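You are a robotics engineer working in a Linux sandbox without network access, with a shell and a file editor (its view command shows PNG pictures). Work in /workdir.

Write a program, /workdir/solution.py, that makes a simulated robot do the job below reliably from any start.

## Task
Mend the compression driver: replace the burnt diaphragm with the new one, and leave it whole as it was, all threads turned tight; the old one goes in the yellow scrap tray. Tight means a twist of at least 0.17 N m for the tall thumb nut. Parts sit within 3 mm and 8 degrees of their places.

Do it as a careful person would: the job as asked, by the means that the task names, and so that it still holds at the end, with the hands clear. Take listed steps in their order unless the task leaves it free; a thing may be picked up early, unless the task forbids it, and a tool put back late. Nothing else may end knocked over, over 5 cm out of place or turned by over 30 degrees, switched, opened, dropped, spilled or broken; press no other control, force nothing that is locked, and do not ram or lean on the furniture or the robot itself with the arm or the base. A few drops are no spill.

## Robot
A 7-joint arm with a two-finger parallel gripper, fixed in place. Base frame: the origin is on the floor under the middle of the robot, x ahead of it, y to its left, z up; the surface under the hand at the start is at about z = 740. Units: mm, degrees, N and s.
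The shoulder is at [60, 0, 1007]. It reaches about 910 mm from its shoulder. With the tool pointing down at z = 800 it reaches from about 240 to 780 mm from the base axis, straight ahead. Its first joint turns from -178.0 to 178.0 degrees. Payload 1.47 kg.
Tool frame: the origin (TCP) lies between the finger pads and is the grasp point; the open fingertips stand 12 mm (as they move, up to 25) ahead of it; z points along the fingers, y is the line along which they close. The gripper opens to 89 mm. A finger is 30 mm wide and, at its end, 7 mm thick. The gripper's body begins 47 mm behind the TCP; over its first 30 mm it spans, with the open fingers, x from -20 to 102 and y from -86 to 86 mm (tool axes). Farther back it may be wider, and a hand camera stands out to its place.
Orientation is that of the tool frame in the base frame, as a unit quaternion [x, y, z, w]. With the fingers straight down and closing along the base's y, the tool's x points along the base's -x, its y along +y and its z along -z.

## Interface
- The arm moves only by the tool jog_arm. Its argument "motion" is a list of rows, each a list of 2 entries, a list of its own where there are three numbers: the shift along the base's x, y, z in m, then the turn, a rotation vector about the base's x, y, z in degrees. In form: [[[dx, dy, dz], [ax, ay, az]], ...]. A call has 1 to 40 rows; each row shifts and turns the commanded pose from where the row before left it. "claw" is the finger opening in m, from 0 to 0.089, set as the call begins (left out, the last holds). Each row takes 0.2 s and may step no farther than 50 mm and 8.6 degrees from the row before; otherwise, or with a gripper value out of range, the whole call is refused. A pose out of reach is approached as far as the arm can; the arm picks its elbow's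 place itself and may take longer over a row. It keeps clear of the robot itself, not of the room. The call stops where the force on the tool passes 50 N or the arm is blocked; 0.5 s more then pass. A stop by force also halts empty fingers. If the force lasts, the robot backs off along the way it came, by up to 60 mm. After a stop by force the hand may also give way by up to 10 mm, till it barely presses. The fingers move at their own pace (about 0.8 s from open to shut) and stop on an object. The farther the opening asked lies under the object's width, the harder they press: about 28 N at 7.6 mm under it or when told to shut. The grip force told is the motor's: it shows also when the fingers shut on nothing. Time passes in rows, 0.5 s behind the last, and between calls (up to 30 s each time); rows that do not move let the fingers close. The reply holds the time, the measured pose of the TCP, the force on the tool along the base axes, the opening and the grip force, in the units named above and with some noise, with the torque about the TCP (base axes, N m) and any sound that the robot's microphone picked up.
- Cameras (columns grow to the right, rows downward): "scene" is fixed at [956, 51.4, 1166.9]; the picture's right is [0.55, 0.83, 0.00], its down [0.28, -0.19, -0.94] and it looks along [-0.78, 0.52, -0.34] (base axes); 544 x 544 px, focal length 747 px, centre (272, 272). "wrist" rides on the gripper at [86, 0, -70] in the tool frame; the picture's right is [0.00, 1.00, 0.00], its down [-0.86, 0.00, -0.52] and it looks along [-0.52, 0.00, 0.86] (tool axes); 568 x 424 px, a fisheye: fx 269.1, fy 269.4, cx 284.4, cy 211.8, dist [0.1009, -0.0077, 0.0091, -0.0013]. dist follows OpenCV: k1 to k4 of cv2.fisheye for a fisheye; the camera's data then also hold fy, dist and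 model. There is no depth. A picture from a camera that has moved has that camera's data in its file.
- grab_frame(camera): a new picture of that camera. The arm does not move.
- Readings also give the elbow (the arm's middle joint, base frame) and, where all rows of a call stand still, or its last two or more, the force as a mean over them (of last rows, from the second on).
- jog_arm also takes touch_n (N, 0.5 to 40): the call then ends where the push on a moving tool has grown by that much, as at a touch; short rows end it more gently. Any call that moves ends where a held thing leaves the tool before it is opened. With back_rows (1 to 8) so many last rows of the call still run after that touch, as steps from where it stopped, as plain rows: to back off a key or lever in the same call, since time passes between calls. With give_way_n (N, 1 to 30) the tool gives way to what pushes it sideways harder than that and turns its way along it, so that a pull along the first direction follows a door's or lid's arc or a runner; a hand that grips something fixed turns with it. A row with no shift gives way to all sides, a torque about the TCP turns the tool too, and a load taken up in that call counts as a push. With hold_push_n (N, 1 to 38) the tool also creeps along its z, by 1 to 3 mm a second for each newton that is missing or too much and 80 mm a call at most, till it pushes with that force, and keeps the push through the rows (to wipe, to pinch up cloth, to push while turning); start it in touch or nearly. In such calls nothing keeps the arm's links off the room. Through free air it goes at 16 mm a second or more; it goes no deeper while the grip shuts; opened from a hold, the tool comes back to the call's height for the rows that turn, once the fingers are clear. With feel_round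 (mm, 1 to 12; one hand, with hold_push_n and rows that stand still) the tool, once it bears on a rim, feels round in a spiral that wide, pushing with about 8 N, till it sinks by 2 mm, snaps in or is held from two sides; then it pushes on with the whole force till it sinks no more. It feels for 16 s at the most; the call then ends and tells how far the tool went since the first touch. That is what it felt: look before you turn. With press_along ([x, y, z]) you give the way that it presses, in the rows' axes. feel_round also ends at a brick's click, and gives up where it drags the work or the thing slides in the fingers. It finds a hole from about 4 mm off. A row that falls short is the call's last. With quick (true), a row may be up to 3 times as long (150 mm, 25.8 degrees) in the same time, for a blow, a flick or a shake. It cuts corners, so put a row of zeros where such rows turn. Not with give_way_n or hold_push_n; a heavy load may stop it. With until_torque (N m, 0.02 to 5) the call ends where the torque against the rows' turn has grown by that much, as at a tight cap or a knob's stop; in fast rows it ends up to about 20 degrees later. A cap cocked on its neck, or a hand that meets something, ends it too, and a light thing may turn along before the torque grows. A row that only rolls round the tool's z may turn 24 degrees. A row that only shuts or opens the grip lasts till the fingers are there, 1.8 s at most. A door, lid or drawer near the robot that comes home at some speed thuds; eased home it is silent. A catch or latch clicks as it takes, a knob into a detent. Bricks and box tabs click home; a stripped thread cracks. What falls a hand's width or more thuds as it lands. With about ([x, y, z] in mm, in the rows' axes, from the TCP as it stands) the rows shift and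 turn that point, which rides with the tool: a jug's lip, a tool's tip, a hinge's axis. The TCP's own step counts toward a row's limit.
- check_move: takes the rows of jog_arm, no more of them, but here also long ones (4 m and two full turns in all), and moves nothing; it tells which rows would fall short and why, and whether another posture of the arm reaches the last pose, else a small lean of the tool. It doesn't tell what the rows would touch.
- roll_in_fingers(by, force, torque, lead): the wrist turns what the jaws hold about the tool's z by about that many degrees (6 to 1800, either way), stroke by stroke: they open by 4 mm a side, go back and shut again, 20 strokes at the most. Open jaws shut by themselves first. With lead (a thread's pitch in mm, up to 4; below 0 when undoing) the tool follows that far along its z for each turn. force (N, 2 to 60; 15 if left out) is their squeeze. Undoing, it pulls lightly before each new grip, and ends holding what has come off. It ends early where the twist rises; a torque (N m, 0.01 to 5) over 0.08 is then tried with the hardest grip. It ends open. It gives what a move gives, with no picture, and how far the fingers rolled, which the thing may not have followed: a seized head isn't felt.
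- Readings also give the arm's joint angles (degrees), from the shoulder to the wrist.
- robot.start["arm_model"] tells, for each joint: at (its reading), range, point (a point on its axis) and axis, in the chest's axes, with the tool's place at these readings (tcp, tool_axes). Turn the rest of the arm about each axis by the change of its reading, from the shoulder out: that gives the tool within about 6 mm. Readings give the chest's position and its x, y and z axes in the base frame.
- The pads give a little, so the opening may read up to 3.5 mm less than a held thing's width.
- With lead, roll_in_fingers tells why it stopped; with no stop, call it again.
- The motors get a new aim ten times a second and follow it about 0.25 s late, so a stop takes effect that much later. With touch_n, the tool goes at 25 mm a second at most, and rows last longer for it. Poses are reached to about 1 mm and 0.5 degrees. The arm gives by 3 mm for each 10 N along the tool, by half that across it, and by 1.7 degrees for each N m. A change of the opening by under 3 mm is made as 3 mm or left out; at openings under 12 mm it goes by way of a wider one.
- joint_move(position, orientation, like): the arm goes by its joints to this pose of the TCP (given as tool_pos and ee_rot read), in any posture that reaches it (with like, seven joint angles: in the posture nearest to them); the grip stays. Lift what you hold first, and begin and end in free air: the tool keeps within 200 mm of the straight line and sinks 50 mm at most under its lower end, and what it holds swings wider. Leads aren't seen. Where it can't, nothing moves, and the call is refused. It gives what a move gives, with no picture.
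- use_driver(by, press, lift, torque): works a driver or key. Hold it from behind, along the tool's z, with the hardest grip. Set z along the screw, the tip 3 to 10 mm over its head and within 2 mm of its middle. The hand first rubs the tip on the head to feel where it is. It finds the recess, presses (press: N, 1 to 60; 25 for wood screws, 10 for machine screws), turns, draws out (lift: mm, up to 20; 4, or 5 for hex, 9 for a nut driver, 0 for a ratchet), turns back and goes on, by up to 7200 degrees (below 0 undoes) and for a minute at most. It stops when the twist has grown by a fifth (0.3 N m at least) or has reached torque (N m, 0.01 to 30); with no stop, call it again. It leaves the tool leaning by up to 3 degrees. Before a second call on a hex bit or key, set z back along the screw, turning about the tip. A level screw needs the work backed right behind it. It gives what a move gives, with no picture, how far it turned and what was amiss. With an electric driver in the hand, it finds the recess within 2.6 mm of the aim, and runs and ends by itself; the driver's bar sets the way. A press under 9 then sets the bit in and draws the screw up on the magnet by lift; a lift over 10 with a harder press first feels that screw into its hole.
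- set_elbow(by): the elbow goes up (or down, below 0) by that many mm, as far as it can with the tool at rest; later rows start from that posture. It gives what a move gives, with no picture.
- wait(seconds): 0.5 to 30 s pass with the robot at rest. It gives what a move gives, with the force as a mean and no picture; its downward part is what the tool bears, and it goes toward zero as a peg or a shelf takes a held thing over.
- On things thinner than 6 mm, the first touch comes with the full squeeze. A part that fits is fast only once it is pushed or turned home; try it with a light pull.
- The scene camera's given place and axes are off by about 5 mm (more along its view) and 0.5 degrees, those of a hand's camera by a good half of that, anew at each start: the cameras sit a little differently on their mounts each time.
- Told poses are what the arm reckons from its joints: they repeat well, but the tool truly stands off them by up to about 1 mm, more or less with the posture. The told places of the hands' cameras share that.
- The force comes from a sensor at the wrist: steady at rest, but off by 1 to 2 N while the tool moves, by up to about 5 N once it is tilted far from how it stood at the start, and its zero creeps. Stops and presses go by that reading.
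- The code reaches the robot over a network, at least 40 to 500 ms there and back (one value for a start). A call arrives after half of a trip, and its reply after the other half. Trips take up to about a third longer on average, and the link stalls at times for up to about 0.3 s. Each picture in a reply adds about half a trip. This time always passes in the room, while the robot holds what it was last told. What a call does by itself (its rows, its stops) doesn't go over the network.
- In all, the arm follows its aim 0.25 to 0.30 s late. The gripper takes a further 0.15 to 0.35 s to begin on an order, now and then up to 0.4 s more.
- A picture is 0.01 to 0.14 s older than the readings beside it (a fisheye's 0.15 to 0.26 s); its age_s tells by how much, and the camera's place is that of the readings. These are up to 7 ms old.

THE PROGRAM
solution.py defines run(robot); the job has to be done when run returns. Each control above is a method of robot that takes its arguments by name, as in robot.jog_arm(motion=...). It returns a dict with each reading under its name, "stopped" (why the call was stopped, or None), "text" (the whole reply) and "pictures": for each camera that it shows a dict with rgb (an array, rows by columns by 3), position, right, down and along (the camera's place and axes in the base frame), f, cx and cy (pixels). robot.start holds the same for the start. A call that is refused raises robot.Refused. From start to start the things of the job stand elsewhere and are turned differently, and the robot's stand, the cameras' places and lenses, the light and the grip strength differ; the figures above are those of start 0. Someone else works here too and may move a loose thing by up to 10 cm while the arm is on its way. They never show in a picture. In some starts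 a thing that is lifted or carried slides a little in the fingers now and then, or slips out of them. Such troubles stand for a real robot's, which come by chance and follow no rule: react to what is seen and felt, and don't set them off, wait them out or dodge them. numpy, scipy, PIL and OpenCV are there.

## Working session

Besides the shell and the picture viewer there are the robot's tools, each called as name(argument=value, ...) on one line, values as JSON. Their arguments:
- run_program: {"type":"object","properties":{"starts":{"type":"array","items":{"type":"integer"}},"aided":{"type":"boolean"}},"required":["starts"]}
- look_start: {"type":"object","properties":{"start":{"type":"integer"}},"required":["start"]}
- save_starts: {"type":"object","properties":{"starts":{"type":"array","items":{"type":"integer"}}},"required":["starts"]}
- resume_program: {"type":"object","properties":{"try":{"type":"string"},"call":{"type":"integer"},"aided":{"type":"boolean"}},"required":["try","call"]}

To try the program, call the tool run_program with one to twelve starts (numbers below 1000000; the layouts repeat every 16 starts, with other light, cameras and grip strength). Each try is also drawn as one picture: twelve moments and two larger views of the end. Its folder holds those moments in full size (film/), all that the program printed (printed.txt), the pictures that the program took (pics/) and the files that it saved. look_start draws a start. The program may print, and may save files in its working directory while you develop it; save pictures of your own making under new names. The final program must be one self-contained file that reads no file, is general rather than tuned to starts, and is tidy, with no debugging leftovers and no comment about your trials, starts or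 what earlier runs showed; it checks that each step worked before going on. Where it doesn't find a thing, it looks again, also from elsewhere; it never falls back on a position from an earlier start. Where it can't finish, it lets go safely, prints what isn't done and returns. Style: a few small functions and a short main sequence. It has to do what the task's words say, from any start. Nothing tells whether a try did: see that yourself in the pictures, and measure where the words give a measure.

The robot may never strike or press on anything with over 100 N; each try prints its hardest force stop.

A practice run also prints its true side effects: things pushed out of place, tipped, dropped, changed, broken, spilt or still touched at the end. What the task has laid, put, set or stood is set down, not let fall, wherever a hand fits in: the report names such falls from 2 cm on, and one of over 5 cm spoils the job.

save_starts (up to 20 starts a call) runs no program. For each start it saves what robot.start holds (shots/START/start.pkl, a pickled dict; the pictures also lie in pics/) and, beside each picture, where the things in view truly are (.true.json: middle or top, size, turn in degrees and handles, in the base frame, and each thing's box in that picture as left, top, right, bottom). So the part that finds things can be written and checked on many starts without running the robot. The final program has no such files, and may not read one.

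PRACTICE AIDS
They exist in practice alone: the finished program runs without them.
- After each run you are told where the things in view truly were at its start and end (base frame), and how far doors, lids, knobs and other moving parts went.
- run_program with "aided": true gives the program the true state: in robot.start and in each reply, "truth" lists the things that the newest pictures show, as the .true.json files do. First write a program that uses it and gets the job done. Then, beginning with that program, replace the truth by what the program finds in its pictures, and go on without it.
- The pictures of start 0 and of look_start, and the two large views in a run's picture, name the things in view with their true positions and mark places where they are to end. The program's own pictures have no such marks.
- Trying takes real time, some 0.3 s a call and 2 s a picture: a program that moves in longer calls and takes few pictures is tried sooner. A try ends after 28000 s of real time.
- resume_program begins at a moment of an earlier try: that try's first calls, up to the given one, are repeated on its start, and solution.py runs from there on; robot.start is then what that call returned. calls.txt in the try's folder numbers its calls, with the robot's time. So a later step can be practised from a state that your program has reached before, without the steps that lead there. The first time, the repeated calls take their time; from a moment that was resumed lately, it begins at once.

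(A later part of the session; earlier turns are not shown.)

```bash
cd /workdir && cat src/3_arm.py src/4_room.py
```

```text
# ---------------------------------------------------------------- the arm

SQUEEZE = 12.0                    # the opening asked lies this far under a held thing's width


class Arm:
    """Moves the tool between poses; keeps the pose it was last told and the width of what it holds."""

    def __init__(self, robot):
        self.robot, self.aim, self.width = robot, np.zeros(6), None
        self.note(robot.start)
        self.aim[5] = bearing(self.pos) - robot.start["joint angles"][6]
        self.aim = self.pose()

    def note(self, reply):
        self.reply, self.stopped = reply, reply["stopped"]
        self.pos, self.gap = np.array(reply["tool_pos"], float), reply["finger_gap"]
        self.axes = Rotation.from_quat(reply["ee_rot"]).as_matrix()
        self.force = np.array(reply.get("mean force", reply["ft_force"]), float)
        self.twist = reply["moment"][2]

    def pose(self):
        return pose_of(self.pos, self.axes * [1, -1, -1], self.aim[5])

    def go(self, *stations, step=35.0, roll=24.0, grip=None, rest=0, **options):
        """Moves through the stations, after setting the grip; tells whether it got to the end."""
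        poses = [self.aim] * (4 if grip is not None else 1)
        for station in stations:
            change = station - poses[-1]
            swing = abs(change[5]) / roll if not change[:5].any() else np.linalg.norm(change[3:]) / 7.5
            count = math.ceil(max(np.linalg.norm(change[:3]) / step, swing))
            poses += list(np.linspace(poses[-1], station, count + 1)[1:])
        poses += poses[-1:] * max(rest, 2 - len(poses))
        if grip is not None:
            options["claw"] = min(grip, 89) / 1000
        for first in range(0, len(poses) - 1, 40):
            part = poses[first:first + 41]
            rows = [[((b - a)[:3] / 1000).tolist(), Rotation.from_matrix(frame(b) @ frame(a).T).as_rotvec(degrees=True).round(5).tolist()]
                    for a, b in zip(part, part[1:])]
            self.note(self.robot.jog_arm(motion=rows, **options))
            self.aim = part[-1].copy()
            if self.stopped:
                self.resume(part)
            if self.width and (self.gap < self.width - 4 or "left the tool" in (self.stopped or "")):
                self.width = None
                raise Slipped
            if self.stopped:
                return False
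        return True

    def resume(self, poses):
        """Takes up the aim where a call was stopped on its way through the poses."""
        row = re.search(r"row (\d+)", self.stopped)
        self.aim = poses[min(int(row[1]), len(poses) - 1) if row else -1].copy()
        moved = (np.ptp(poses, axis=0) > 1e-6) | ("on the row's line" not in self.stopped)
        self.aim[moved] = self.pose()[moved]

    def shift(self, by, **options):
        return self.go(self.aim + np.r_[by, np.zeros(6 - len(by))], **options)

    def grasp(self, width):
        """Shuts the fingers on a thing of this width; tells whether it is between them."""
        self.go(grip=width - SQUEEZE, rest=2)
        self.width = self.gap if abs(self.gap - width) < 3.5 else None
        return self.width is not None

    def release(self, gap):
        self.width = None
        self.stand(grip=gap)

    def stand(self, grip=None):
        """Comes to rest in free air, where the aim must agree with the measured position."""
        self.go(grip=grip, rest=2)
        if np.linalg.norm(self.aim[:3] - self.pos) > 1.5:
            self.aim[:3] = self.pos

    def settle(self, target):
        """Brings the measured position close to the target's, in free air."""
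        self.go(target, rest=2)
        for _ in range(2):
            if apart(target, self.pos) > 0.6:
                self.shift(0.7 * at(target[:3] - self.pos, 0), rest=2)

    def touch_down(self, lowest, push=3.0):
        """Goes down slowly until the tool bears on something; tells whether it does."""
        return not self.shift((lowest - self.aim[2]) * UP, step=2.0, touch_n=push)

    def feel_round(self):
        self.go(rest=4, hold_push_n=6, feel_round=4)
        self.aim = self.pose()

    def photograph(self, mount):
        self.stand()
        picture = self.robot.grab_frame(camera="wrist")["pictures"]["wrist"]
        return View(picture, self.pos, self.axes, self.gap, mount)


# ---------------------------------------------------------------- the things

STUDS = polar(46.65, [45, 135, 225, 315])         # in the driver's frame
PINS = polar(38.9, [45, 135, 225, 315])           # in the parking plate's frame
PLATE_TOP, TRAY_FLOOR, DRIVER_TOP, FLANGE_TOP, KNOB_TOP, NUT_TOP = 8.2, 4.0, 50.0, 58.0, 87.4, 100.0
NUTS = ["nut 1", "nut 2", "nut 3", "nut 4"]

NUT_HEAD = np.vstack([rim(41.9 * UP, 12.5, FAR), rim(29.6 * UP, 12.5, NEAR), rim(41.8 * UP, 2.6)])
CLOSED_DRIVER = np.vstack([NUT_HEAD + np.r_[stud + FLANGE_TOP * UP, 0, 0, 0, 0] for stud in STUDS]
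                          + [rim(57.6 * UP, 57.2, FAR), rim(73.1 * UP, 33)])
PLATE = np.vstack([square(PLATE_TOP * UP, 100, FAR), square(0 * UP, 100, NEAR)]
                  + [rim(screw, 3.7) for screw in lattice([-43, 43], [-43, 43], [PLATE_TOP])]
                  + [rim(pin + 20.2 * UP, 1.15, FAR) for pin in PINS])
LOCATING_PINS = np.vstack([rim(polar(22.6, angle, 56), 1.3) for angle in (90, 270)])

# Edges that show at any turn, edges that tell the turn, the turn after which it looks the same;
# the least tilt that pictures can tell; its radius and height; the TCP's height and the opening when it is held.
Part = namedtuple("Part", "outline marks period wobble radius top grip width")
DIAPHRAGM = Part(np.vstack([rim(8.9 * UP, 27.85, FAR), rim(9.3 * UP, 27.5, NEAR), rim(0.7 * UP, 27.7, NEAR), rim(9.9 * UP, 18, NEAR)]),
                 np.vstack([rim(polar(22.87, angle, 8.9), 2.1) for angle in (90, 270)]
                           + [square(polar(22.8, angle, 10), 6.2) for angle in (0, 180)]), 180, 2.5, 28, 10, 24.2, 55.3)
PARTS = {
    "new diaphragm": DIAPHRAGM,
    "burnt diaphragm": DIAPHRAGM,
    "cover": Part(np.vstack([rim(8.3 * UP, 56.8, FAR), rim(0 * UP, 56.8, NEAR), rim(22.9 * UP, 32.9), rim(36.3 * UP, 17.85)]),
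                  np.vstack([rim(stud + 8.3 * UP, 3.8) for stud in STUDS]), 90, 1.5, 57, 23, 48.6, 36.0),
    "nut": Part(np.vstack([NUT_HEAD, rim(41.2 * UP, 11.8, NEAR), rim(0 * UP, 5.8, NEAR)]), None, None, 5, 12.5, 42, 55.0, 24.8),
    "driver": Part(rim(DRIVER_TOP * UP, 58.4), np.vstack([rim(stud + 66.9 * UP, 1.5, FAR) for stud in STUDS]), 90, 9, 60, 50, None, None),
}


def edges(part):
    return part.outline if part.marks is None else np.vstack([part.outline, part.marks])


def posts_at(points, radius, top):
    return [[p[0], p[1], top, radius] for p in points]


# each thing as upright cylinders: x, y, top, radius
POSTS = {
    "driver": [[0, 0, DRIVER_TOP, 60]] + posts_at(STUDS, 2.5, 67),
    "cover": [[0, 0, 8.3, 57], [0, 0, 23, 33], [0, 0, 37.4, 18]],
    "new diaphragm": [[0, 0, 10, 28], [0, 0, 16, 14]],
    "burnt diaphragm": [[0, 0, 10, 28], [0, 0, 16, 14]],
    "nut": [[0, 0, 42, 12.5]],
    "stand": [[0, 0, 11, 22]],
    "plate": posts_at(lattice(*[np.linspace(-42, 42, 8)] * 2), 9, PLATE_TOP) + posts_at(PINS, 2, 20.2),
    "tray": posts_at(np.vstack([lattice([-63, 63], np.linspace(-53, 53, 16)), lattice(np.linspace(-63, 63, 18), [-53, 53])]), 4, 29),
}


def hand_points(gap):
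    """Points on the outside of the hand, with z up from the TCP."""
    inner = gap / 2
    boxes = [([-15, 15], [inner, inner + 7], [-fingertip(gap)]), ([-17, 17], [inner, inner + 14], [13 - fingertip(gap), 15]),
             ([-12, 12], [inner, inner + 22], [20]), ([-10, 10], [inner, 53 + 0.4 * gap], [45, 65]), ([-28, 28], [0, 52], [47]),
             ([-38, 38], [0, 54], [110, 170]), ([-58, -40], [0, 16], [82, 127]), ([75, 108], [0, 16], [66, 100]), ([-45, 45], [0, 45], [230, 290])]
    half = np.vstack([lattice(np.linspace(*x, 5), np.linspace(*y, 3), z) for x, y, z in boxes])
    return np.vstack([half, half * [1, -1, 1]])


# ---------------------------------------------------------------- the room

MARGIN = 10.0                                     # kept between the hand and the leaflet or wall


class Room:
    """What is known of the bench, and moves that keep clear of all that stands on it."""

    def __init__(self, arm):
        self.arm, self.mount, self.level = arm, np.zeros(6), BENCH
        self.wood, self.leaflet, self.wall, self.overview = None, None, None, []
        self.places = {}                          # the pose of each thing that is not in the hand
        self.held, self.hold = None, None         # the part in the hand, and its pose there

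    def load(self):
        return PARTS[kind(self.held)] if self.arm.width else None

    def look(self):
        view = self.arm.photograph(self.mount)
        if self.wood is not None:
            self.prepare(view)
        return view

    def prepare(self, view):
        view.paint(self.wood)
        if self.leaflet is not None:
            view.hide(placed(self.leaflet, sheet(*lattice(np.linspace(-214, 214, 9), np.linspace(0, 310, 7)).T)))

    def posts(self, but=None):
        """The bench and the things on it as rows of x, y, top and radius."""
        shapes = [(pose, np.array(POSTS[kind(name)], float)) for name, pose in self.places.items() if name != but]
        return np.vstack([[0, 0, self.level, 2000]] + [np.c_[placed(pose, shape[:, :3]), shape[:, 3]] for pose, shape in shapes])

    def clearance(self, poses, gap, part=None):
        """How far the hand, with a part in it, stays from the leaflet and the wall at each pose."""
        points = hand_points(gap)
        if part is not None:
            points = np.vstack([points, polar(part.radius, np.arange(0, 360, 20), 8 - part.grip)])
        points = np.array([placed(pose, points) for pose in poses])
        least = np.full(len(poses), 500.0)
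        if self.leaflet is not None:
            x, y, z = np.moveaxis((points - self.leaflet[:3]) @ frame(self.leaflet), 2, 0)
            outside = np.stack([abs(x) - 210, np.max([0.5 * z - 0.866 * y, z - 265, y - 193], 0)])
            least = (np.linalg.norm(np.maximum(outside, 0), axis=0) + np.minimum(outside.max(0), 0)).min(1)
        if self.wall is not None:
            least = np.minimum(least, (self.wall[1] - points @ self.wall[0]).min(1))
        return least

    def space(self, poses, points, above, but=None):
        """How far, sideways, these points of the hand stay from all that reaches up to them."""
        posts, least = self.posts(but), []
        for pose in poses:
            spots = placed(pose, points)
            spots = spots[spots[:, 2] < posts[:, 2].max() + above, None]
            least.append(np.where(spots[..., 2] < posts[:, 2] + above, apart(spots, posts) - posts[:, 3], 99).min(initial=99))
        return np.array(least)

    def travel(self, goal, grip=None):
        """Goes up, over all that is in the way and down to the goal, round the leaflet if need be."""
        arm, part, posts = self.arm, self.load(), self.posts()
        gap, hang = max(arm.gap, grip or 0), 42 if part is None else part.grip + 17
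        start, back = arm.aim, self.leaflet[5] - 90 if self.leaflet is not None else bearing(goal) + 180
        routes = [[start, goal]]
        for away in np.c_[polar(np.array([40, 80, 130, 180]), back), np.zeros((4, 3))]:
            routes += [[start, (start + goal) / 2 + away, goal], [start, start + away, goal + away, goal]]

        def along(route):
            return np.vstack([np.linspace(a, b, 24) for a, b in zip(route, route[1:])])

        def lifted(route):
            height = posts[(apart(along(route)[:, None], posts) < posts[:, 3] + 90).any(0), 2].max() + hang
            return [np.r_[pose[:2], max(height, pose[2]), pose[3:]] for pose in route]

        def is_free(route):
            clear, reach = self.clearance(along(route), gap, part), apart(along(route), SHOULDER)
            return clear.min() >= min(25, clear[0] - 3, clear[-1] - 3) and reach.min() >= min(reach[0], reach[-1], 260) - 20

        over_all = [np.r_[pose[:2], self.level + 300 + hang, pose[3:]] for pose in (start, goal)]
        if not arm.go(*next(filter(is_free, map(lifted, routes)), over_all), goal, grip=grip):
            raise Trouble("the hand met something on its way")

    def look_round(self, p, *plan):
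        """Pictures of a point, each from a height and a distance, at headings spread as widely as there is room."""
        arm, part, views = self.arm, self.load(), []
        gap = 70 if part is None else arm.gap
        points = hand_points(gap) if part is None else np.vstack([hand_points(gap), polar(part.radius, np.arange(0, 360, 20), -part.grip)])
        for k, (rise, ahead) in enumerate(plan):
            for extra in (0, 25, 50, 100, 200, 300):
                poses = np.array([upright(p - polar(ahead, yaw), p[2] + rise + extra, yaw) for yaw in bearing(p) + np.arange(-150, 151, 10.0)])
                free = (self.clearance(poses, gap, part) > 1.5 * MARGIN) & (self.space(poses, points, 12) > 12)
                if free.sum() >= 2 * len(plan):
                    break
            else:
                raise Trouble("the hand has no room to look")
            poses = poses[free]
            if not views:
                flip = abs(poses[0, 5] - arm.aim[5]) > abs(poses[-1, 5] - arm.aim[5])
            share = np.linspace(0.15, 0.85, len(plan))[::-1 if flip else 1][k]
            choice = round(share * (len(poses) - 1)) if len(plan) > 1 else abs(poses[:, 5] - arm.aim[5]).argmin()
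            self.travel(poses[choice], grip=gap if abs(arm.gap - gap) > 3 else None)
            views.append(self.look())
            if part is not None:
                views[-1].hide(placed(carried(self.hold, ORIGIN, arm.pose()), polar(part.radius + 3, np.arange(0, 360, 20), [[0], [part.top]]).reshape(-1, 3)))
        return views

    def assemble(self, driver):
        """Notes where the parts of the closed driver are."""
        self.places.update({"driver": driver, "burnt diaphragm": raised(driver, DRIVER_TOP), "cover": raised(driver, DRIVER_TOP)})
        self.places.update({nut: upright(stud, driver[2] + FLANGE_TOP, 0) for nut, stud in zip(NUTS, placed(driver, STUDS))})


def overlook(room, direction):
    """Pictures from high up, all round a place near enough to the robot to be clear of any wall."""
    arm, height, radius = room.arm, BENCH + 330, 390
    side = math.copysign(1, arm.aim[5] - bearing(arm.aim))
    arc = np.linspace([np.linalg.norm(arm.aim[:2] - SHOULDER), bearing(arm.aim), arm.aim[5]], [radius, direction, direction + 135 * side], 5)
    arc[1:, 0] = np.minimum(arc[1:, 0], max(arc[0, 0] - 60, radius))
    if not arm.go(*[upright(SHOULDER + polar(r, a)[:2], height, yaw) for r, a, yaw in arc], step=45):
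        raise Trouble("the hand met something on its way")
    views = []
    for yaw in (135, 60, -60, -135):
        arm.go(upright(arm.aim, height, direction + side * yaw))
        views.append(room.look())
    return views


def survey(room):
    """Looks over the bench from above until the driver, plate, diaphragm and tray are all seen."""
    scene, views, found = room.arm.robot.start["pictures"]["scene"], [], {}
    wanted = {"cover": BENCH + DRIVER_TOP, "plate": BENCH, "new diaphragm": BENCH, "tray": BENCH}
    middle = scene["position"] + scene["along"] * (BENCH + 50 - scene["position"][2]) / scene["along"][2]
    room.arm.go(upright(room.arm.aim, BENCH + 330, room.arm.aim[5]), grip=89)
    for direction in bearing(middle) + np.array([0, 30, -30, 65, -65]):
        views += overlook(room, direction)
        near = at(SHOULDER + polar(500, direction)[:2], BENCH)
        if room.wood is None:
            room.wood = np.median(np.vstack([view.warm_pixels() for view in views]), 0)
        for view in views:
            view.paint(room.wood)
        room.leaflet = find_leaflet(views[-4:], near) if room.leaflet is None else room.leaflet
        for view in views:
            room.prepare(view)
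        for name, level in wanted.items():
            if found.get(name) is None:
                found[name] = spot(name, views, near, [level], 500)
        missing = [name for name in wanted if found[name] is None]
        if room.leaflet is not None and not missing:
            break
    if missing:
        raise Trouble("did not find the " + " or the ".join(missing))
    room.places, room.overview = found, views
    room.assemble(upright(found["cover"], BENCH, 0))
    stand = spot("stand", views, found["plate"], [BENCH], 250)
    if stand is not None:
        room.places["stand"] = stand
    room.places["plate"], _ = fit_part(views, PLATE, found["plate"], [10, 10, 0.01, 0.01, 0.01, 8])
    room.wall = find_wall(room)


def find_wall(room):
    """The direction and distance of the bench's back edge, behind which the wall stands."""
    middle = np.mean([pose[:3] for pose in room.places.values()], 0)
    ground, wood, _ = mosaic(room.overview, "wood", middle, BENCH, 450, 5)
    bench = ground[cv2.erode((wood > 0.5).astype(np.uint8), np.ones((3, 3))) > 0]
    back = room.leaflet[5] + 90 if room.leaflet is not None else bearing(middle)
    normal = polar(1, back + wrap(room.places["plate"][5] - back, 90))
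    behind_things = max(pose[:3] @ normal for pose in room.places.values()) + 60
    return normal, max(np.percentile(bench @ normal, 99.5) + 10, behind_things)


def calibrate(room):
    """Finds the closed driver exactly, and with it how the camera really sits on the hand."""
    arm, driver = room.arm, room.places["driver"]
    views = room.look_round(driver[:3] + NUT_TOP * UP, (45, 20), (55, 80), (100, 5), (45, 20))
    driver = spot("cover", views, driver, [room.level + DRIVER_TOP], 130)
    if driver is None:
        raise Trouble("lost sight of the driver")
    tops = [placed(upright(driver, room.level + NUT_TOP, yaw), STUDS[:, None] + polar(8, np.arange(0, 360, 45))) for yaw in range(0, 90, 3)]
    yaw = 3 * np.argmax([sum(view.read(view.maps["black"], top).sum() for view in views) for top in tops])
    fit, share = fit_part(views, CLOSED_DRIVER, upright(driver, room.level, yaw), [10, 10, 10, 0.01, 0.01, 5], room.mount, (12, 8, 5, 3, 2))
    LOG("calib", driver, fit, share)
    if share < 0.45:
        raise Trouble("could not make out the driver's nuts")
    driver, room.mount = fit[:6], fit[6:]
    poses = np.array([upright(driver, driver[2] + KNOB_TOP + 25, yaw) for yaw in driver[5] + np.arange(-360, 361, 90) if abs(yaw - bearing(driver)) < 150])
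    knob = poses[np.argmax(np.minimum(room.clearance(poses, 0), 30) - abs(poses[:, 5] - arm.aim[5]) / 50)]
    room.travel(raised(knob, 10), grip=0)
    if not arm.touch_down(knob[2] - 13):
        raise Trouble("did not feel the driver where it was seen")
    room.level = arm.pos[2] - fingertip(0) - KNOB_TOP
    room.mount[2] += driver[2] - room.level
    room.assemble(upright(driver, room.level, driver[5]))
    LOG("level", room.level, room.mount)
    arm.shift(35 * UP)


def find_plate(room):
    """Finds the plate with the four pins on which the nuts wait."""
    for rise in (60, 90, 50):
        plate = room.places["plate"]
        views = room.look_round(plate[:3] + PLATE_TOP * UP, (rise, 30), (rise + 10, 50), (rise, 30))
        rough = spot("plate", views, plate, [room.level], 30)
        plate, share = fit_part(views, PLATE, plate if rough is None else rough, [5, 5, 0.3, 0.01, 0.01, 5])
        LOG("plate", plate, share)
        if share > 0.4:
            room.places["plate"] = plate
            room.wall = find_wall(room)
            return
    raise Trouble("could not make out the plate for the nuts")
```

```bash
cd /workdir && cat src/5_parts.py src/6_nuts.py; cat dev/wrap.py dev/build.sh; ls dev
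```

```text
# ---------------------------------------------------------------- loose parts

SLACK = 11.0                      # how much wider than a part the fingers open

# A place for a part: the turn after which it fits again, the height of the pins it goes over,
# how near is near enough, and whether the place itself is loose.
Goal = namedtuple("Goal", "pose period pins within loose")


def recognise(views, part, guess):
    """A part's exact pose from a close guess, and the share of its edges that fit."""
    pose, share = fit_part(views, part.outline, guess, [4, 4, 3, 6, 6, 0.01], reaches=(12, 8, 5, 3, 2))
    if part.marks is not None:
        pose = best_turn(views, part.marks, pose, np.arange(-part.period / 2, part.period / 2, 2))
        pose, share = fit_part(views, edges(part), pose, [4, 4, 3, 6, 6, 3], reaches=(3, 2, 2))
    if tilt(pose) < part.wobble:
        pose, share = fit_part(views, edges(part), upright(pose, pose[2], pose[5]), [2, 2, 2, 0.01, 0.01, 2], reaches=(3, 2))
    return pose, share


def locate(room, name):
    """Finds a part exactly: where it was last known, else round about, else from high up."""
    part, guess = PARTS[kind(name)], room.places[name]
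    levels = [room.level] if name == "driver" else [room.level, room.level + DRIVER_TOP]
    taken = [pose for other, pose in room.places.items() if other != name and kind(other) == kind(name)]
    plan = [(45, 25), (55, 45)] if kind(name) == "nut" else [(50, 30), (60, 55), (50, 30)]
    for attempt in range(6):
        views = room.look_round(guess[:3] + part.top * UP, *[(rise + 8 * attempt, ahead) for rise, ahead in plan])
        rough = spot(name, views, guess, levels, 150, taken)
        starts = [guess] + ([np.r_[rough[:5], guess[5]]] if rough is not None and apart(rough, guess) < 30 else [])
        pose, share = max((recognise(views, part, start) for start in starts), key=lambda fit: fit[1])
        LOG("locate", name, "guess", guess, "rough", rough, "fit", pose, share)
        if share > 0.5:
            room.places[name] = pose
            return pose
        if rough is None and attempt > 0:
            rough = spot(name, overlook(room, bearing(guess)), guess, levels, 400, taken)
        if rough is not None:
            room.places[name] = guess = np.r_[rough[:5], guess[5]]
    raise Trouble("did not find the " + name)


def grips(room, name, pose):
    """All tool poses that could hold a part at a pose, and how much room each leaves, up to 1."""
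    part = PARTS[kind(name)]
    tools = np.array([np.r_[placed(pose, part.grip * UP), pose[3:5], yaw] for yaw in bearing(pose) + np.arange(-150, 151, 5.0)])
    space = room.space(tools, np.vstack([hand_points(part.width), hand_points(part.width + SLACK)]), 0.3, but=name)
    free = np.minimum(np.minimum(room.clearance(tools, part.width + SLACK) / (2.5 * MARGIN), space / 8), 1)
    return tools, free - (abs(tools[:, 5] - bearing(pose)) + abs(tools[:, 5] - room.arm.aim[5])) / 3000


def take(room, name, goal):
    """Grips a part so that the hand has room both here and at the goal, and lifts it; tells whether it is held."""
    arm, part, pose = room.arm, PARTS[kind(name)], room.places[name]
    (tools, free), (later, free_later) = grips(room, name, pose), grips(room, name, goal.pose)
    fits = abs(wrap(pose[5] + later[:, 5] - tools[:, 5, None] - goal.pose[5], goal.period)) < 2.6
    free_later = np.where(fits, free_later, -9).max(1)
    score = np.minimum(free, free_later) + 0.2 * (free + free_later)
    for _ in range(3):
        tool = tools[score.argmax()]
        LOG("take", name, tool, free[score.argmax()], free_later[score.argmax()])
        above = np.r_[placed(tool, 24 * UP), tool[3:]]
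        room.travel(above, grip=part.width + SLACK)
        arm.settle(above)
        if arm.go(tool + arm.aim - above, step=3, touch_n=4):
            break
        arm.go(above)
        score[abs(wrap(tools[:, 5] - tool[5], 180)) < 25] -= 1
    else:
        return False
    if not arm.grasp(part.width):
        arm.release(part.width + SLACK)
        arm.go(above)
        return False
    room.held, room.hold = name, carried(room.places.pop(name), arm.pose(), ORIGIN)
    arm.shift(20 * UP, step=3)
    return True


def check_hold(room):
    """Sees how the held part lies in the fingers, where it may have slid."""
    part, view, tool = room.load(), room.look(), room.arm.pose()
    pose, share = fit_part([view], edges(part), carried(room.hold, ORIGIN, tool), [3, 0.5, 3, 1, 5, 3], facing=tool[5])
    LOG("hold", room.held, room.hold, "->", carried(pose, tool, ORIGIN), share)
    if tilt(carried(pose, tool, ORIGIN)) < part.wobble:
        pose, share = fit_part([view], edges(part), np.r_[pose[:3], tool[3:5], pose[5]], [2, 0.5, 2, 0.01, 0.01, 2], reaches=(3, 2), facing=tool[5])
        LOG("    square", carried(pose, tool, ORIGIN), share)
    if share > 0.4:
        room.hold = carried(pose, tool, ORIGIN)


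def approach(room, pose, pins):
    """Brings the held part down at a pose until it bears; tells how far over that pose it stopped."""
    arm = room.arm
    room.travel(raised(carried(ORIGIN, room.hold, pose), pins + 14))
    check_hold(room)
    tool = carried(ORIGIN, room.hold, pose)
    arm.settle(raised(tool, pins + 4))
    arm.touch_down(tool[2] - 5)
    if pins and arm.pos[2] > tool[2] + 2.7:
        arm.feel_round()
    LOG("approach", room.held, arm.pos - tool[:3])
    return arm.pos[2] - tool[2]


def let_go(room):
    """Opens the fingers and lifts them clear of the part."""
    arm, part = room.arm, room.load()
    room.places[room.held] = carried(room.hold, ORIGIN, arm.pose())
    arm.release(part.width + SLACK)
    arm.go(np.r_[placed(arm.aim, 26 * UP), arm.aim[3:]], step=10)


def set_down(room, goal):
    """Sets the held part down at its goal, turned so that the hand has most room."""
    tools, free = grips(room, room.held, goal.pose)
    misfit = wrap(tools[:, 5] + room.hold[5] - goal.pose[5], goal.period)
    best = np.argmax(free - abs(misfit) * (abs(misfit) > 2.6))
    pose = np.r_[goal.pose[:5], tools[best, 5] + room.hold[5] - misfit[best]]
    for attempt in range(3):
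        if attempt:
            room.arm.shift((goal.pins + 5) * UP, step=3)
        if approach(room, pose, goal.pins) < 3:
            break
    let_go(room)


def has_arrived(pose, goal):
    return (apart(pose, goal.pose) < goal.within and abs(pose[2] - goal.pose[2]) < 2.5 and tilt(pose) < 4
            and abs(wrap(pose[5] - goal.pose[5], goal.period)) < 5)


def move(room, name, find_goal, lift=take, put=set_down):
    """Brings a part to its goal and sees that it is there; picks it up again if it slips or sits badly."""
    goal = find_goal(room)
    for attempt in range(7):
        if has_arrived(locate(room, name), goal):
            return
        try:
            if attempt < 6 and lift(room, name, goal):
                goal = find_goal(room) if goal.loose else goal
                put(room, goal)
        except Slipped:
            print("the", kind(name), "slipped from the fingers")
            fallen = carried(room.hold, ORIGIN, room.arm.pose())
            on_driver = apart(fallen, room.places["driver"]) < 60
            room.places[name] = upright(fallen, room.level + DRIVER_TOP * on_driver, fallen[5])
            room.arm.shift(40 * UP)
    raise Trouble("could not bring the " + kind(name) + " to its place")


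# ---------------------------------------------------------------- where the parts go

def free_place(room, radius=60.0):
    """A bare patch of the bench near the driver."""
    driver, posts = room.places["driver"], room.posts(but=room.held)[1:]
    for attempt in range(5):
        ground, wood, _ = mosaic(room.overview, "wood", driver, room.level, 420, 6)
        bare = 6 * cv2.distanceTransform(cv2.medianBlur((wood > 0.5).astype(np.uint8), 3), cv2.DIST_L2, 5).ravel()
        ground = ground.reshape(-1, 3)
        if attempt and bare[best] > radius:
            return Goal(upright(ground[best], room.level, 0), 5, 0, 30, False)
        space = np.minimum(bare, (apart(ground[:, None], posts) - posts[:, 3]).min(1))
        score = np.minimum(space - radius, 40) - apart(ground, driver) / 15 - np.maximum(abs(apart(ground, SHOULDER) - 470) - 150, 0)
        best = next(k for k in np.argsort(-score) if room.clearance([upright(ground[k], room.level + 45, bearing(ground[k]) + 90)], 60, PARTS["cover"]) > 20)
        LOG("free", ground[best], space[best])
        room.overview += room.look_round(ground[best], (130, 50))
    raise Trouble("found no bare place on the bench")


def tray_floor(room):
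    """The middle of the scrap tray, as it stands now."""
    for attempt in range(4):
        tray = room.places["tray"]
        views = room.look_round(tray[:3], (130, 70), (130, 70)) if attempt != 1 or seen is not None else overlook(room, bearing(tray))
        seen = spot("tray", views, tray, [room.level], 200)
        LOG("tray", seen)
        if seen is not None:
            room.places["tray"] = seen
            if apart(seen, tray) < 30:
                return Goal(upright(seen, room.level + TRAY_FLOOR, 0), 5, 0, 22, True)
    raise Trouble("did not find the scrap tray")


def diaphragm_seat(room):
    """The place between the two locating pins of the open driver."""
    driver = locate(room, "driver")
    room.places["driver"] = driver = upright(driver, room.level, driver[5])
    views = room.look_round(driver[:3] + DRIVER_TOP * UP, (50, 35), (50, 45))
    seat = raised(best_turn(views, LOCATING_PINS, driver, [0, 90]), DRIVER_TOP)
    LOG("seat", seat)
    return Goal(seat, 180, 6, 2.2, False)


def cover_seat(room):
    """The cover's place on the studs, turned as it was at first."""
    return Goal(raised(room.places["driver"], DRIVER_TOP), 360, 17, 2.5, False)


# ---------------------------------------------------------------- thumb nuts

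NUT = PARTS["nut"]
PITCH, THREAD = 0.8, 5.0          # the thread's pitch and length
SNUG, TIGHT, ENOUGH = 0.12, 0.26, 0.21            # twists in N m: seated, aimed at, and still safely tight


def sweep(room, nut):
    """The widest span of headings over which the hand can turn a nut."""
    yaws = bearing(nut) + np.arange(-144, 145, 4.0)
    clear = room.clearance([upright(nut, nut[2] + NUT.grip, yaw) for yaw in yaws], NUT.width + SLACK)
    for margin, steps in ((2 * MARGIN, 40), (1.4 * MARGIN, 25), (MARGIN, 15), (MARGIN / 2, 10)):
        ends = np.flatnonzero(np.diff(np.r_[0, clear > margin, 0])).reshape(-1, 2)
        if len(ends) and np.ptp(ends, axis=1).max() > steps:
            first, last = ends[np.ptp(ends, axis=1).argmax()]
            return yaws[first], yaws[last - 1]
    raise Trouble("the hand has no room to turn a nut")


def straddle(room, nut, yaw):
    """Lowers the open fingers round the head of a nut on the driver; tells whether they got there."""
    tool = upright(nut, max(nut[2], room.level + FLANGE_TOP) + NUT.grip, yaw)
    room.travel(raised(tool, 20), grip=NUT.width + SLACK)
    if room.arm.go(tool, step=4, touch_n=6):
        return True
    room.arm.go(raised(tool, 20))
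    return False


def stroke(arm, start, end, **options):
    """Opens, swings to start, grips and turns to end, easing any sideways load; tells how far it turned."""
    axis = arm.aim.copy()
    if abs(arm.aim[5] - start) > 1:
        arm.width = None
        arm.go(upright(axis, axis[2], start), grip=NUT.width + SLACK - 2)
    arm.go(upright(axis, axis[2], end), grip=NUT.width - SQUEEZE, rest=2, **options)
    if arm.gap < NUT.width - 4:
        raise Trouble("the fingers missed a nut")
    turned = arm.aim[5] - start
    ease = np.clip(0.15 * arm.force[:2], -0.8, 0.8)
    return turned, axis[:3] + np.r_[ease, PITCH * turned / 360]


def is_on_thread(arm):
    """Pulls lightly at the held nut."""
    start = arm.pos[2]
    for _ in range(6):
        arm.shift(2.5 * UP, rest=2)
        if arm.pos[2] > start + 2 or arm.force[2] < -4:
            break
    return arm.pos[2] < start + 2


def unscrew(room, name, goal):
    """Turns a nut off its stud and lifts it clear; tells whether it is held."""
    arm, nut = room.arm, room.places[name]
    if min(apart(nut, placed(room.places["driver"], STUDS))) > 4 or tilt(nut) > 8:
        return take(room, name, goal)
    low, high = sweep(room, nut)
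    if not straddle(room, nut, low):
        return False
    total, base = 360 * max(nut[2] - room.level - FLANGE_TOP - 1, 0) / PITCH, room.level + FLANGE_TOP + NUT.grip
    while total < 4500:
        turned, axis = stroke(arm, low, high)
        total += turned
        axis[2] = min(axis[2], base + THREAD)
        if total > 0.8 * 360 * THREAD / PITCH and not is_on_thread(arm):
            room.places.pop(name)
            arm.width, room.held, room.hold = arm.gap, name, np.r_[-NUT.grip * UP, 0, 0, 0]
            LOG("off", name, total)
            arm.shift(14 * UP, step=3)
            return True
        arm.next = axis
    raise Trouble("a nut did not come off")

# ---- development wrapper
import pickle, time, traceback
np.set_printoptions(precision=2, suppress=True, linewidth=220)
_log = open("log.txt", "w")
def LOG(*a):
    print("##", *[np.round(x, 2) if isinstance(x, (float, np.ndarray)) else x for x in a], file=_log, flush=True)
class Spy:
    def __init__(self, robot):
        self.robot, self.start, self.Refused, self.n, self.last = robot, robot.start, robot.Refused, 0, robot.start
    def __getattr__(self, name):
        def call(**kw):
            r = getattr(self.robot, name)(**kw); self.n += 1
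            if name == "grab_frame":
                pickle.dump((r, {k: v for k, v in self.last.items() if k != "pictures"}), open("v%03d.pkl" % self.n, "wb"))
                print(self.n, "picture", [(t["name"][:7], t["centre"], t.get("yaw"), t.get("tilt")) for t in r.get("truth", []) if "centre" in t and t["name"][:4] in ("comp","new ","driv","tall","burn")] or "", file=_log, flush=True)
            elif "tool_pos" in r:
                self.last = r
                R = Rotation.from_quat(r["ee_rot"]).as_matrix()
                m = np.array(kw["motion"]).sum(0) if "motion" in kw else np.zeros((2, 3))
                extra = [l for l in r["text"].split("\n") if l.split(":")[0] not in ("time_s","tool_pos","ee_rot","ft_force","mean force","moment","finger_gap","finger_force","joint angles","elbow","chest position","chest axes") and not l.startswith(("joints allow","stopped"))]
                print(self.n, r["time_s"], name[:4], np.round(m[0]*1000,1).tolist(), round(m[1][2]), {k: v for k, v in kw.items() if k != "motion"} or "", "->", r["tool_pos"], "%.1f" % heading(R[:, 0]), "F", r.get("mean force", r["ft_force"]), "M", r["moment"], "g", r["finger_gap"], r["finger_force"], "j", r["joint angles"][2], r["joint angles"][6], (r["stopped"] or "")[:70], extra or "", file=_log, flush=True)
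            return r
        return call
_run = run
def run(robot):
    try:
        _run(Spy(robot))
    except Exception:
        traceback.print_exc(file=_log); _log.flush(); raise
def save(room, name="room.pkl"):
    pickle.dump({k: v for k, v in vars(room).items() if k not in ("arm",)} | {"overview": [(v.picture, v.tool_pos, v.tool_axes, 89) for v in room.overview]}, open(name, "wb"))
def restore(robot, path):
    room = Room(Arm(robot)); d = pickle.load(open("/workdir/runs/" + path, "rb"))
    if isinstance(d, tuple): d = dict(zip(("mount", "level", "places", "leaflet", "wall", "wood"), d))
    vars(room).update(d); room.overview = [View(*a, room.mount) for a in room.overview]
    for v in room.overview: room.prepare(v)
    if room.arm.reply["finger_force"] > 10 and room.arm.gap > 5: room.arm.width = room.arm.gap
    return room
#!/bin/bash
# usage: build.sh main.py  -> dev build
cd /workdir; cat src/[1-8]*.py ${1:-src/9_main.py} dev/wrap.py > solution.py; python3 -m py_compile solution.py && wc -l solution.py
base.py
build.sh
cam.py
e1.py
e10.py
e11.py
e12.py
e13.py
e2.py
e3.py
e4.py
e5.py
e6.py
e7.py
e8.py
e9.py
ef.py
lg.sh
lib.py
mont.py
p1_head.py
show.py
sv.py
t10.py
t2.py
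t3.py
t4.py
t5.py
t6.py
t7.py
t8.py
t9.py
t_sv.py
truths.py
util.py
wrap.py
```

```bash
cd /workdir && cat dev/e11.py dev/e12.py dev/e13.py | head -220; cat dev/lg.sh; cat dev/show.py; ls runs | tail -20
```

```text
def run(robot):
    room=restore(robot,"013_start10/room.pkl"); arm=room.arm; L=room.level; P=room.places
    P["new diaphragm"]=P.pop("diaphragm"); drv=P["driver"]; P["cover"]=upright([300,420],L,-11); P["burnt diaphragm"]=upright([502,422],L+4,0)
    for n,p in zip(NUTS,placed(P["plate"],PINS)): P[n]=upright(p,L+PLATE_TOP,0)
    room.overview=[]
    drv=locate(room,"driver")
    V=room.look_round(drv[:3]+50*UP,(50,30),(50,40))
    drv=best_turn(V,LOCATING_PINS,drv,[0,90]); LOG("pins",drv)
    drv=upright(drv,L,drv[5]); P["driver"]=drv
    for name,goal,period,pins in (("new diaphragm",raised(drv,50),180,6),("cover",upright(drv,L+50,drv[5]-90),360,17)):
        locate(room,name)
        tool,goal=plan_move(room,name,goal,period)
        LOG(take(room,name,tool)); arm.shift(15*UP,step=3); check_hold(room)
        LOG(lower(room,goal,pins)); let_go(room); locate(room,name)
    stud=upright(placed(drv,STUDS)[2],L+FLANGE_TOP+5,0)
    locate(room,"nut 1",((45,30),(45,45)))
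    tool,goal=plan_move(room,"nut 1",stud,5)
    take(room,"nut 1",tool); arm.shift(15*UP,step=3); check_hold(room)
    low,high=sweep(room,stud,L+113)
    room.travel(upright(stud,L+135,high)); check_hold(room)
    save(room)

def run(robot):
    room=restore(robot,"014_start10/room.pkl"); arm=room.arm; L=room.level; P=room.places
    stud=placed(P["driver"],STUDS)[2]+[0,0.8,0]; low,high=sweep(room,stud,L+113); LOG(low,high,L+113)
    arm.settle(upright(stud,L+127,high)); arm.touch_down(L+110); LOG(arm.reply["text"]); arm.go(rest=3); LOG("rest",arm.pos,arm.force)
    for k in range(5):
        z=arm.pos[2]
        arm.go(upright(arm.aim,z+4,arm.aim[5]),rest=3); LOG("pull",k,arm.pos[2]-z,arm.force)
        arm.go(upright(arm.aim,z-3,arm.aim[5]),rest=3); LOG("push",arm.pos[2]-L,arm.force)
        if arm.aim[5]-40<low: break
        arm.shift([0,0,0,0,0,-40],rest=2)
    z=arm.pos[2]; stud=arm.aim.copy()
    for k in range(20):
        arm.width=None
        arm.go(upright(stud,z,arm.aim[5]),upright(stud,z,high),grip=NUT_OPEN); 
        ok=arm.go(upright(stud,z,low),grip=NUT_SHUT,until_torque=0.1,rest=2); LOG("stroke",k,ok,arm.pos-L*UP,arm.force,arm.twist,arm.aim[5],arm.stopped)
        z-=0.8*(high-low)/360; stud[:2]+=0.15*arm.force[:2]
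        if not ok: break
    LOG(arm.reply["text"])
    arm.go(rest=4); LOG(arm.twist, arm.pose())
    for k in range(12):
        if arm.aim[5]<low+4:
            arm.go(upright(stud,z,high),grip=NUT_OPEN); arm.go(grip=NUT_SHUT,rest=2)
        arm.shift([0,0,0,0,0,-3],rest=3); LOG("tight",arm.pose()[5],arm.twist)
        if abs(arm.twist)>0.5: break
    arm.release(34); arm.shift(25*UP); room.look()
    save(room)

def run(robot):
    room=restore(robot,"016_start10/room.pkl"); arm=room.arm; L=room.level; P=room.places
    stud=np.array([415.2,594.5,0]); z=L+112.5; low,high=-84,44
    def ny():
        r=robot.grab_frame(camera="wrist"); return [t["yaw"] for t in r["truth"] if t["name"].startswith("tall") and t["centre"][2]>800]
    arm.go(upright(stud,z+20,high)); arm.go(upright(stud,z,high),step=4); LOG("start",ny())
    def slip(tag,grip,roll,n=1,**o):
        for _ in range(n):
            arm.go(upright(stud,z,arm.aim[5]),upright(stud,z,high),grip=NUT_OPEN); arm.go(grip=grip,rest=2); f=arm.reply["finger_force"]
            ok=arm.go(upright(stud,z,low),roll=roll,**o); LOG(tag,ok,round(arm.pose()[5]),arm.twist,f,ny())
    slip("claw10 slow ut.15",10,4,until_torque=0.15)
    slip("claw10 slow ut.2",10,4,until_torque=0.2)
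    slip("claw10 slow ut.25",10,4,until_torque=0.25)
    slip("claw10 slow ut.3",10,4,until_torque=0.3)
    slip("claw0 slow",0,4)
    slip("claw0 fast",0,24,2)
    slip("claw0 fast ut.3",0,24,until_torque=0.3)
    arm.go(upright(stud,z,-20),grip=NUT_OPEN)
    r=robot.roll_in_fingers(by=40,force=60,torque=0.4); LOG(r["text"].split("moment")[1].replace("\n"," ")[:60],r["text"].split("\n")[-3:],ny()); arm.note(r); arm.aim=arm.pose()
    # torque against angle
    arm.go(upright(stud,z,low),grip=NUT_OPEN); arm.go(grip=0,rest=2); T=[]
    for k in range(30):
        arm.shift([0,0,0,0,0,4]); T.append(arm.twist)
        if k%3==2: LOG("undo",round(arm.pose()[5]),T[-3:],ny())
    for k in range(30):
        arm.shift([0,0,0,0,0,-4]); T.append(arm.twist)
        if k%3==2: LOG("do",round(arm.pose()[5]),T[-3:],ny())
    arm.release(34); arm.shift(25*UP)
#!/bin/bash
# short log: only notes, stops, grips
grep -E "^##|stopped|Error|Trouble|line |sound|went" /workdir/runs/$1/log.txt | sed -E "s/ jog_ / /; s/stopped in row/ST/; s/: the force on the tool changed by.*//; s/ j [-0-9.]+ [-0-9.]+//; s/  +/ /g" | cut -c1-${2:-210}
exec(open('/workdir/dev/lib.py').read())
# show.py cols scale run:n run:n ...
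ims=[]
for a in sys.argv[3:]:
    r,n=a.split(':'); d=glob.glob('/workdir/runs/'+r.replace('_','_start'))[0]
    f=sorted(glob.glob(d+'/v*.pkl'))[int(n)] if n[0]=='-' else d+'/v%03d.pkl'%int(n)
    im=pickle.load(open(f,'rb'))[0]['pictures']['wrist']['rgb']; im=(255*(im/255)**.8).astype(np.uint8)
    im=cv2.resize(im,None,fx=float(sys.argv[2]),fy=float(sys.argv[2]),interpolation=cv2.INTER_CUBIC); cv2.putText(im,a,(4,14),0,.5,(255,255,0),1); ims.append(im)
sheet_of(ims,int(sys.argv[1]))
010_start36
010_start44
011_start49
011_start51
011_start52
011_start53
011_start56
011_start58
011_start60
011_start62
012_start0
012_start10
012_start13
012_start2
013_start10
014_start10
015_start10
016_start10
017_start10
018_start10
```

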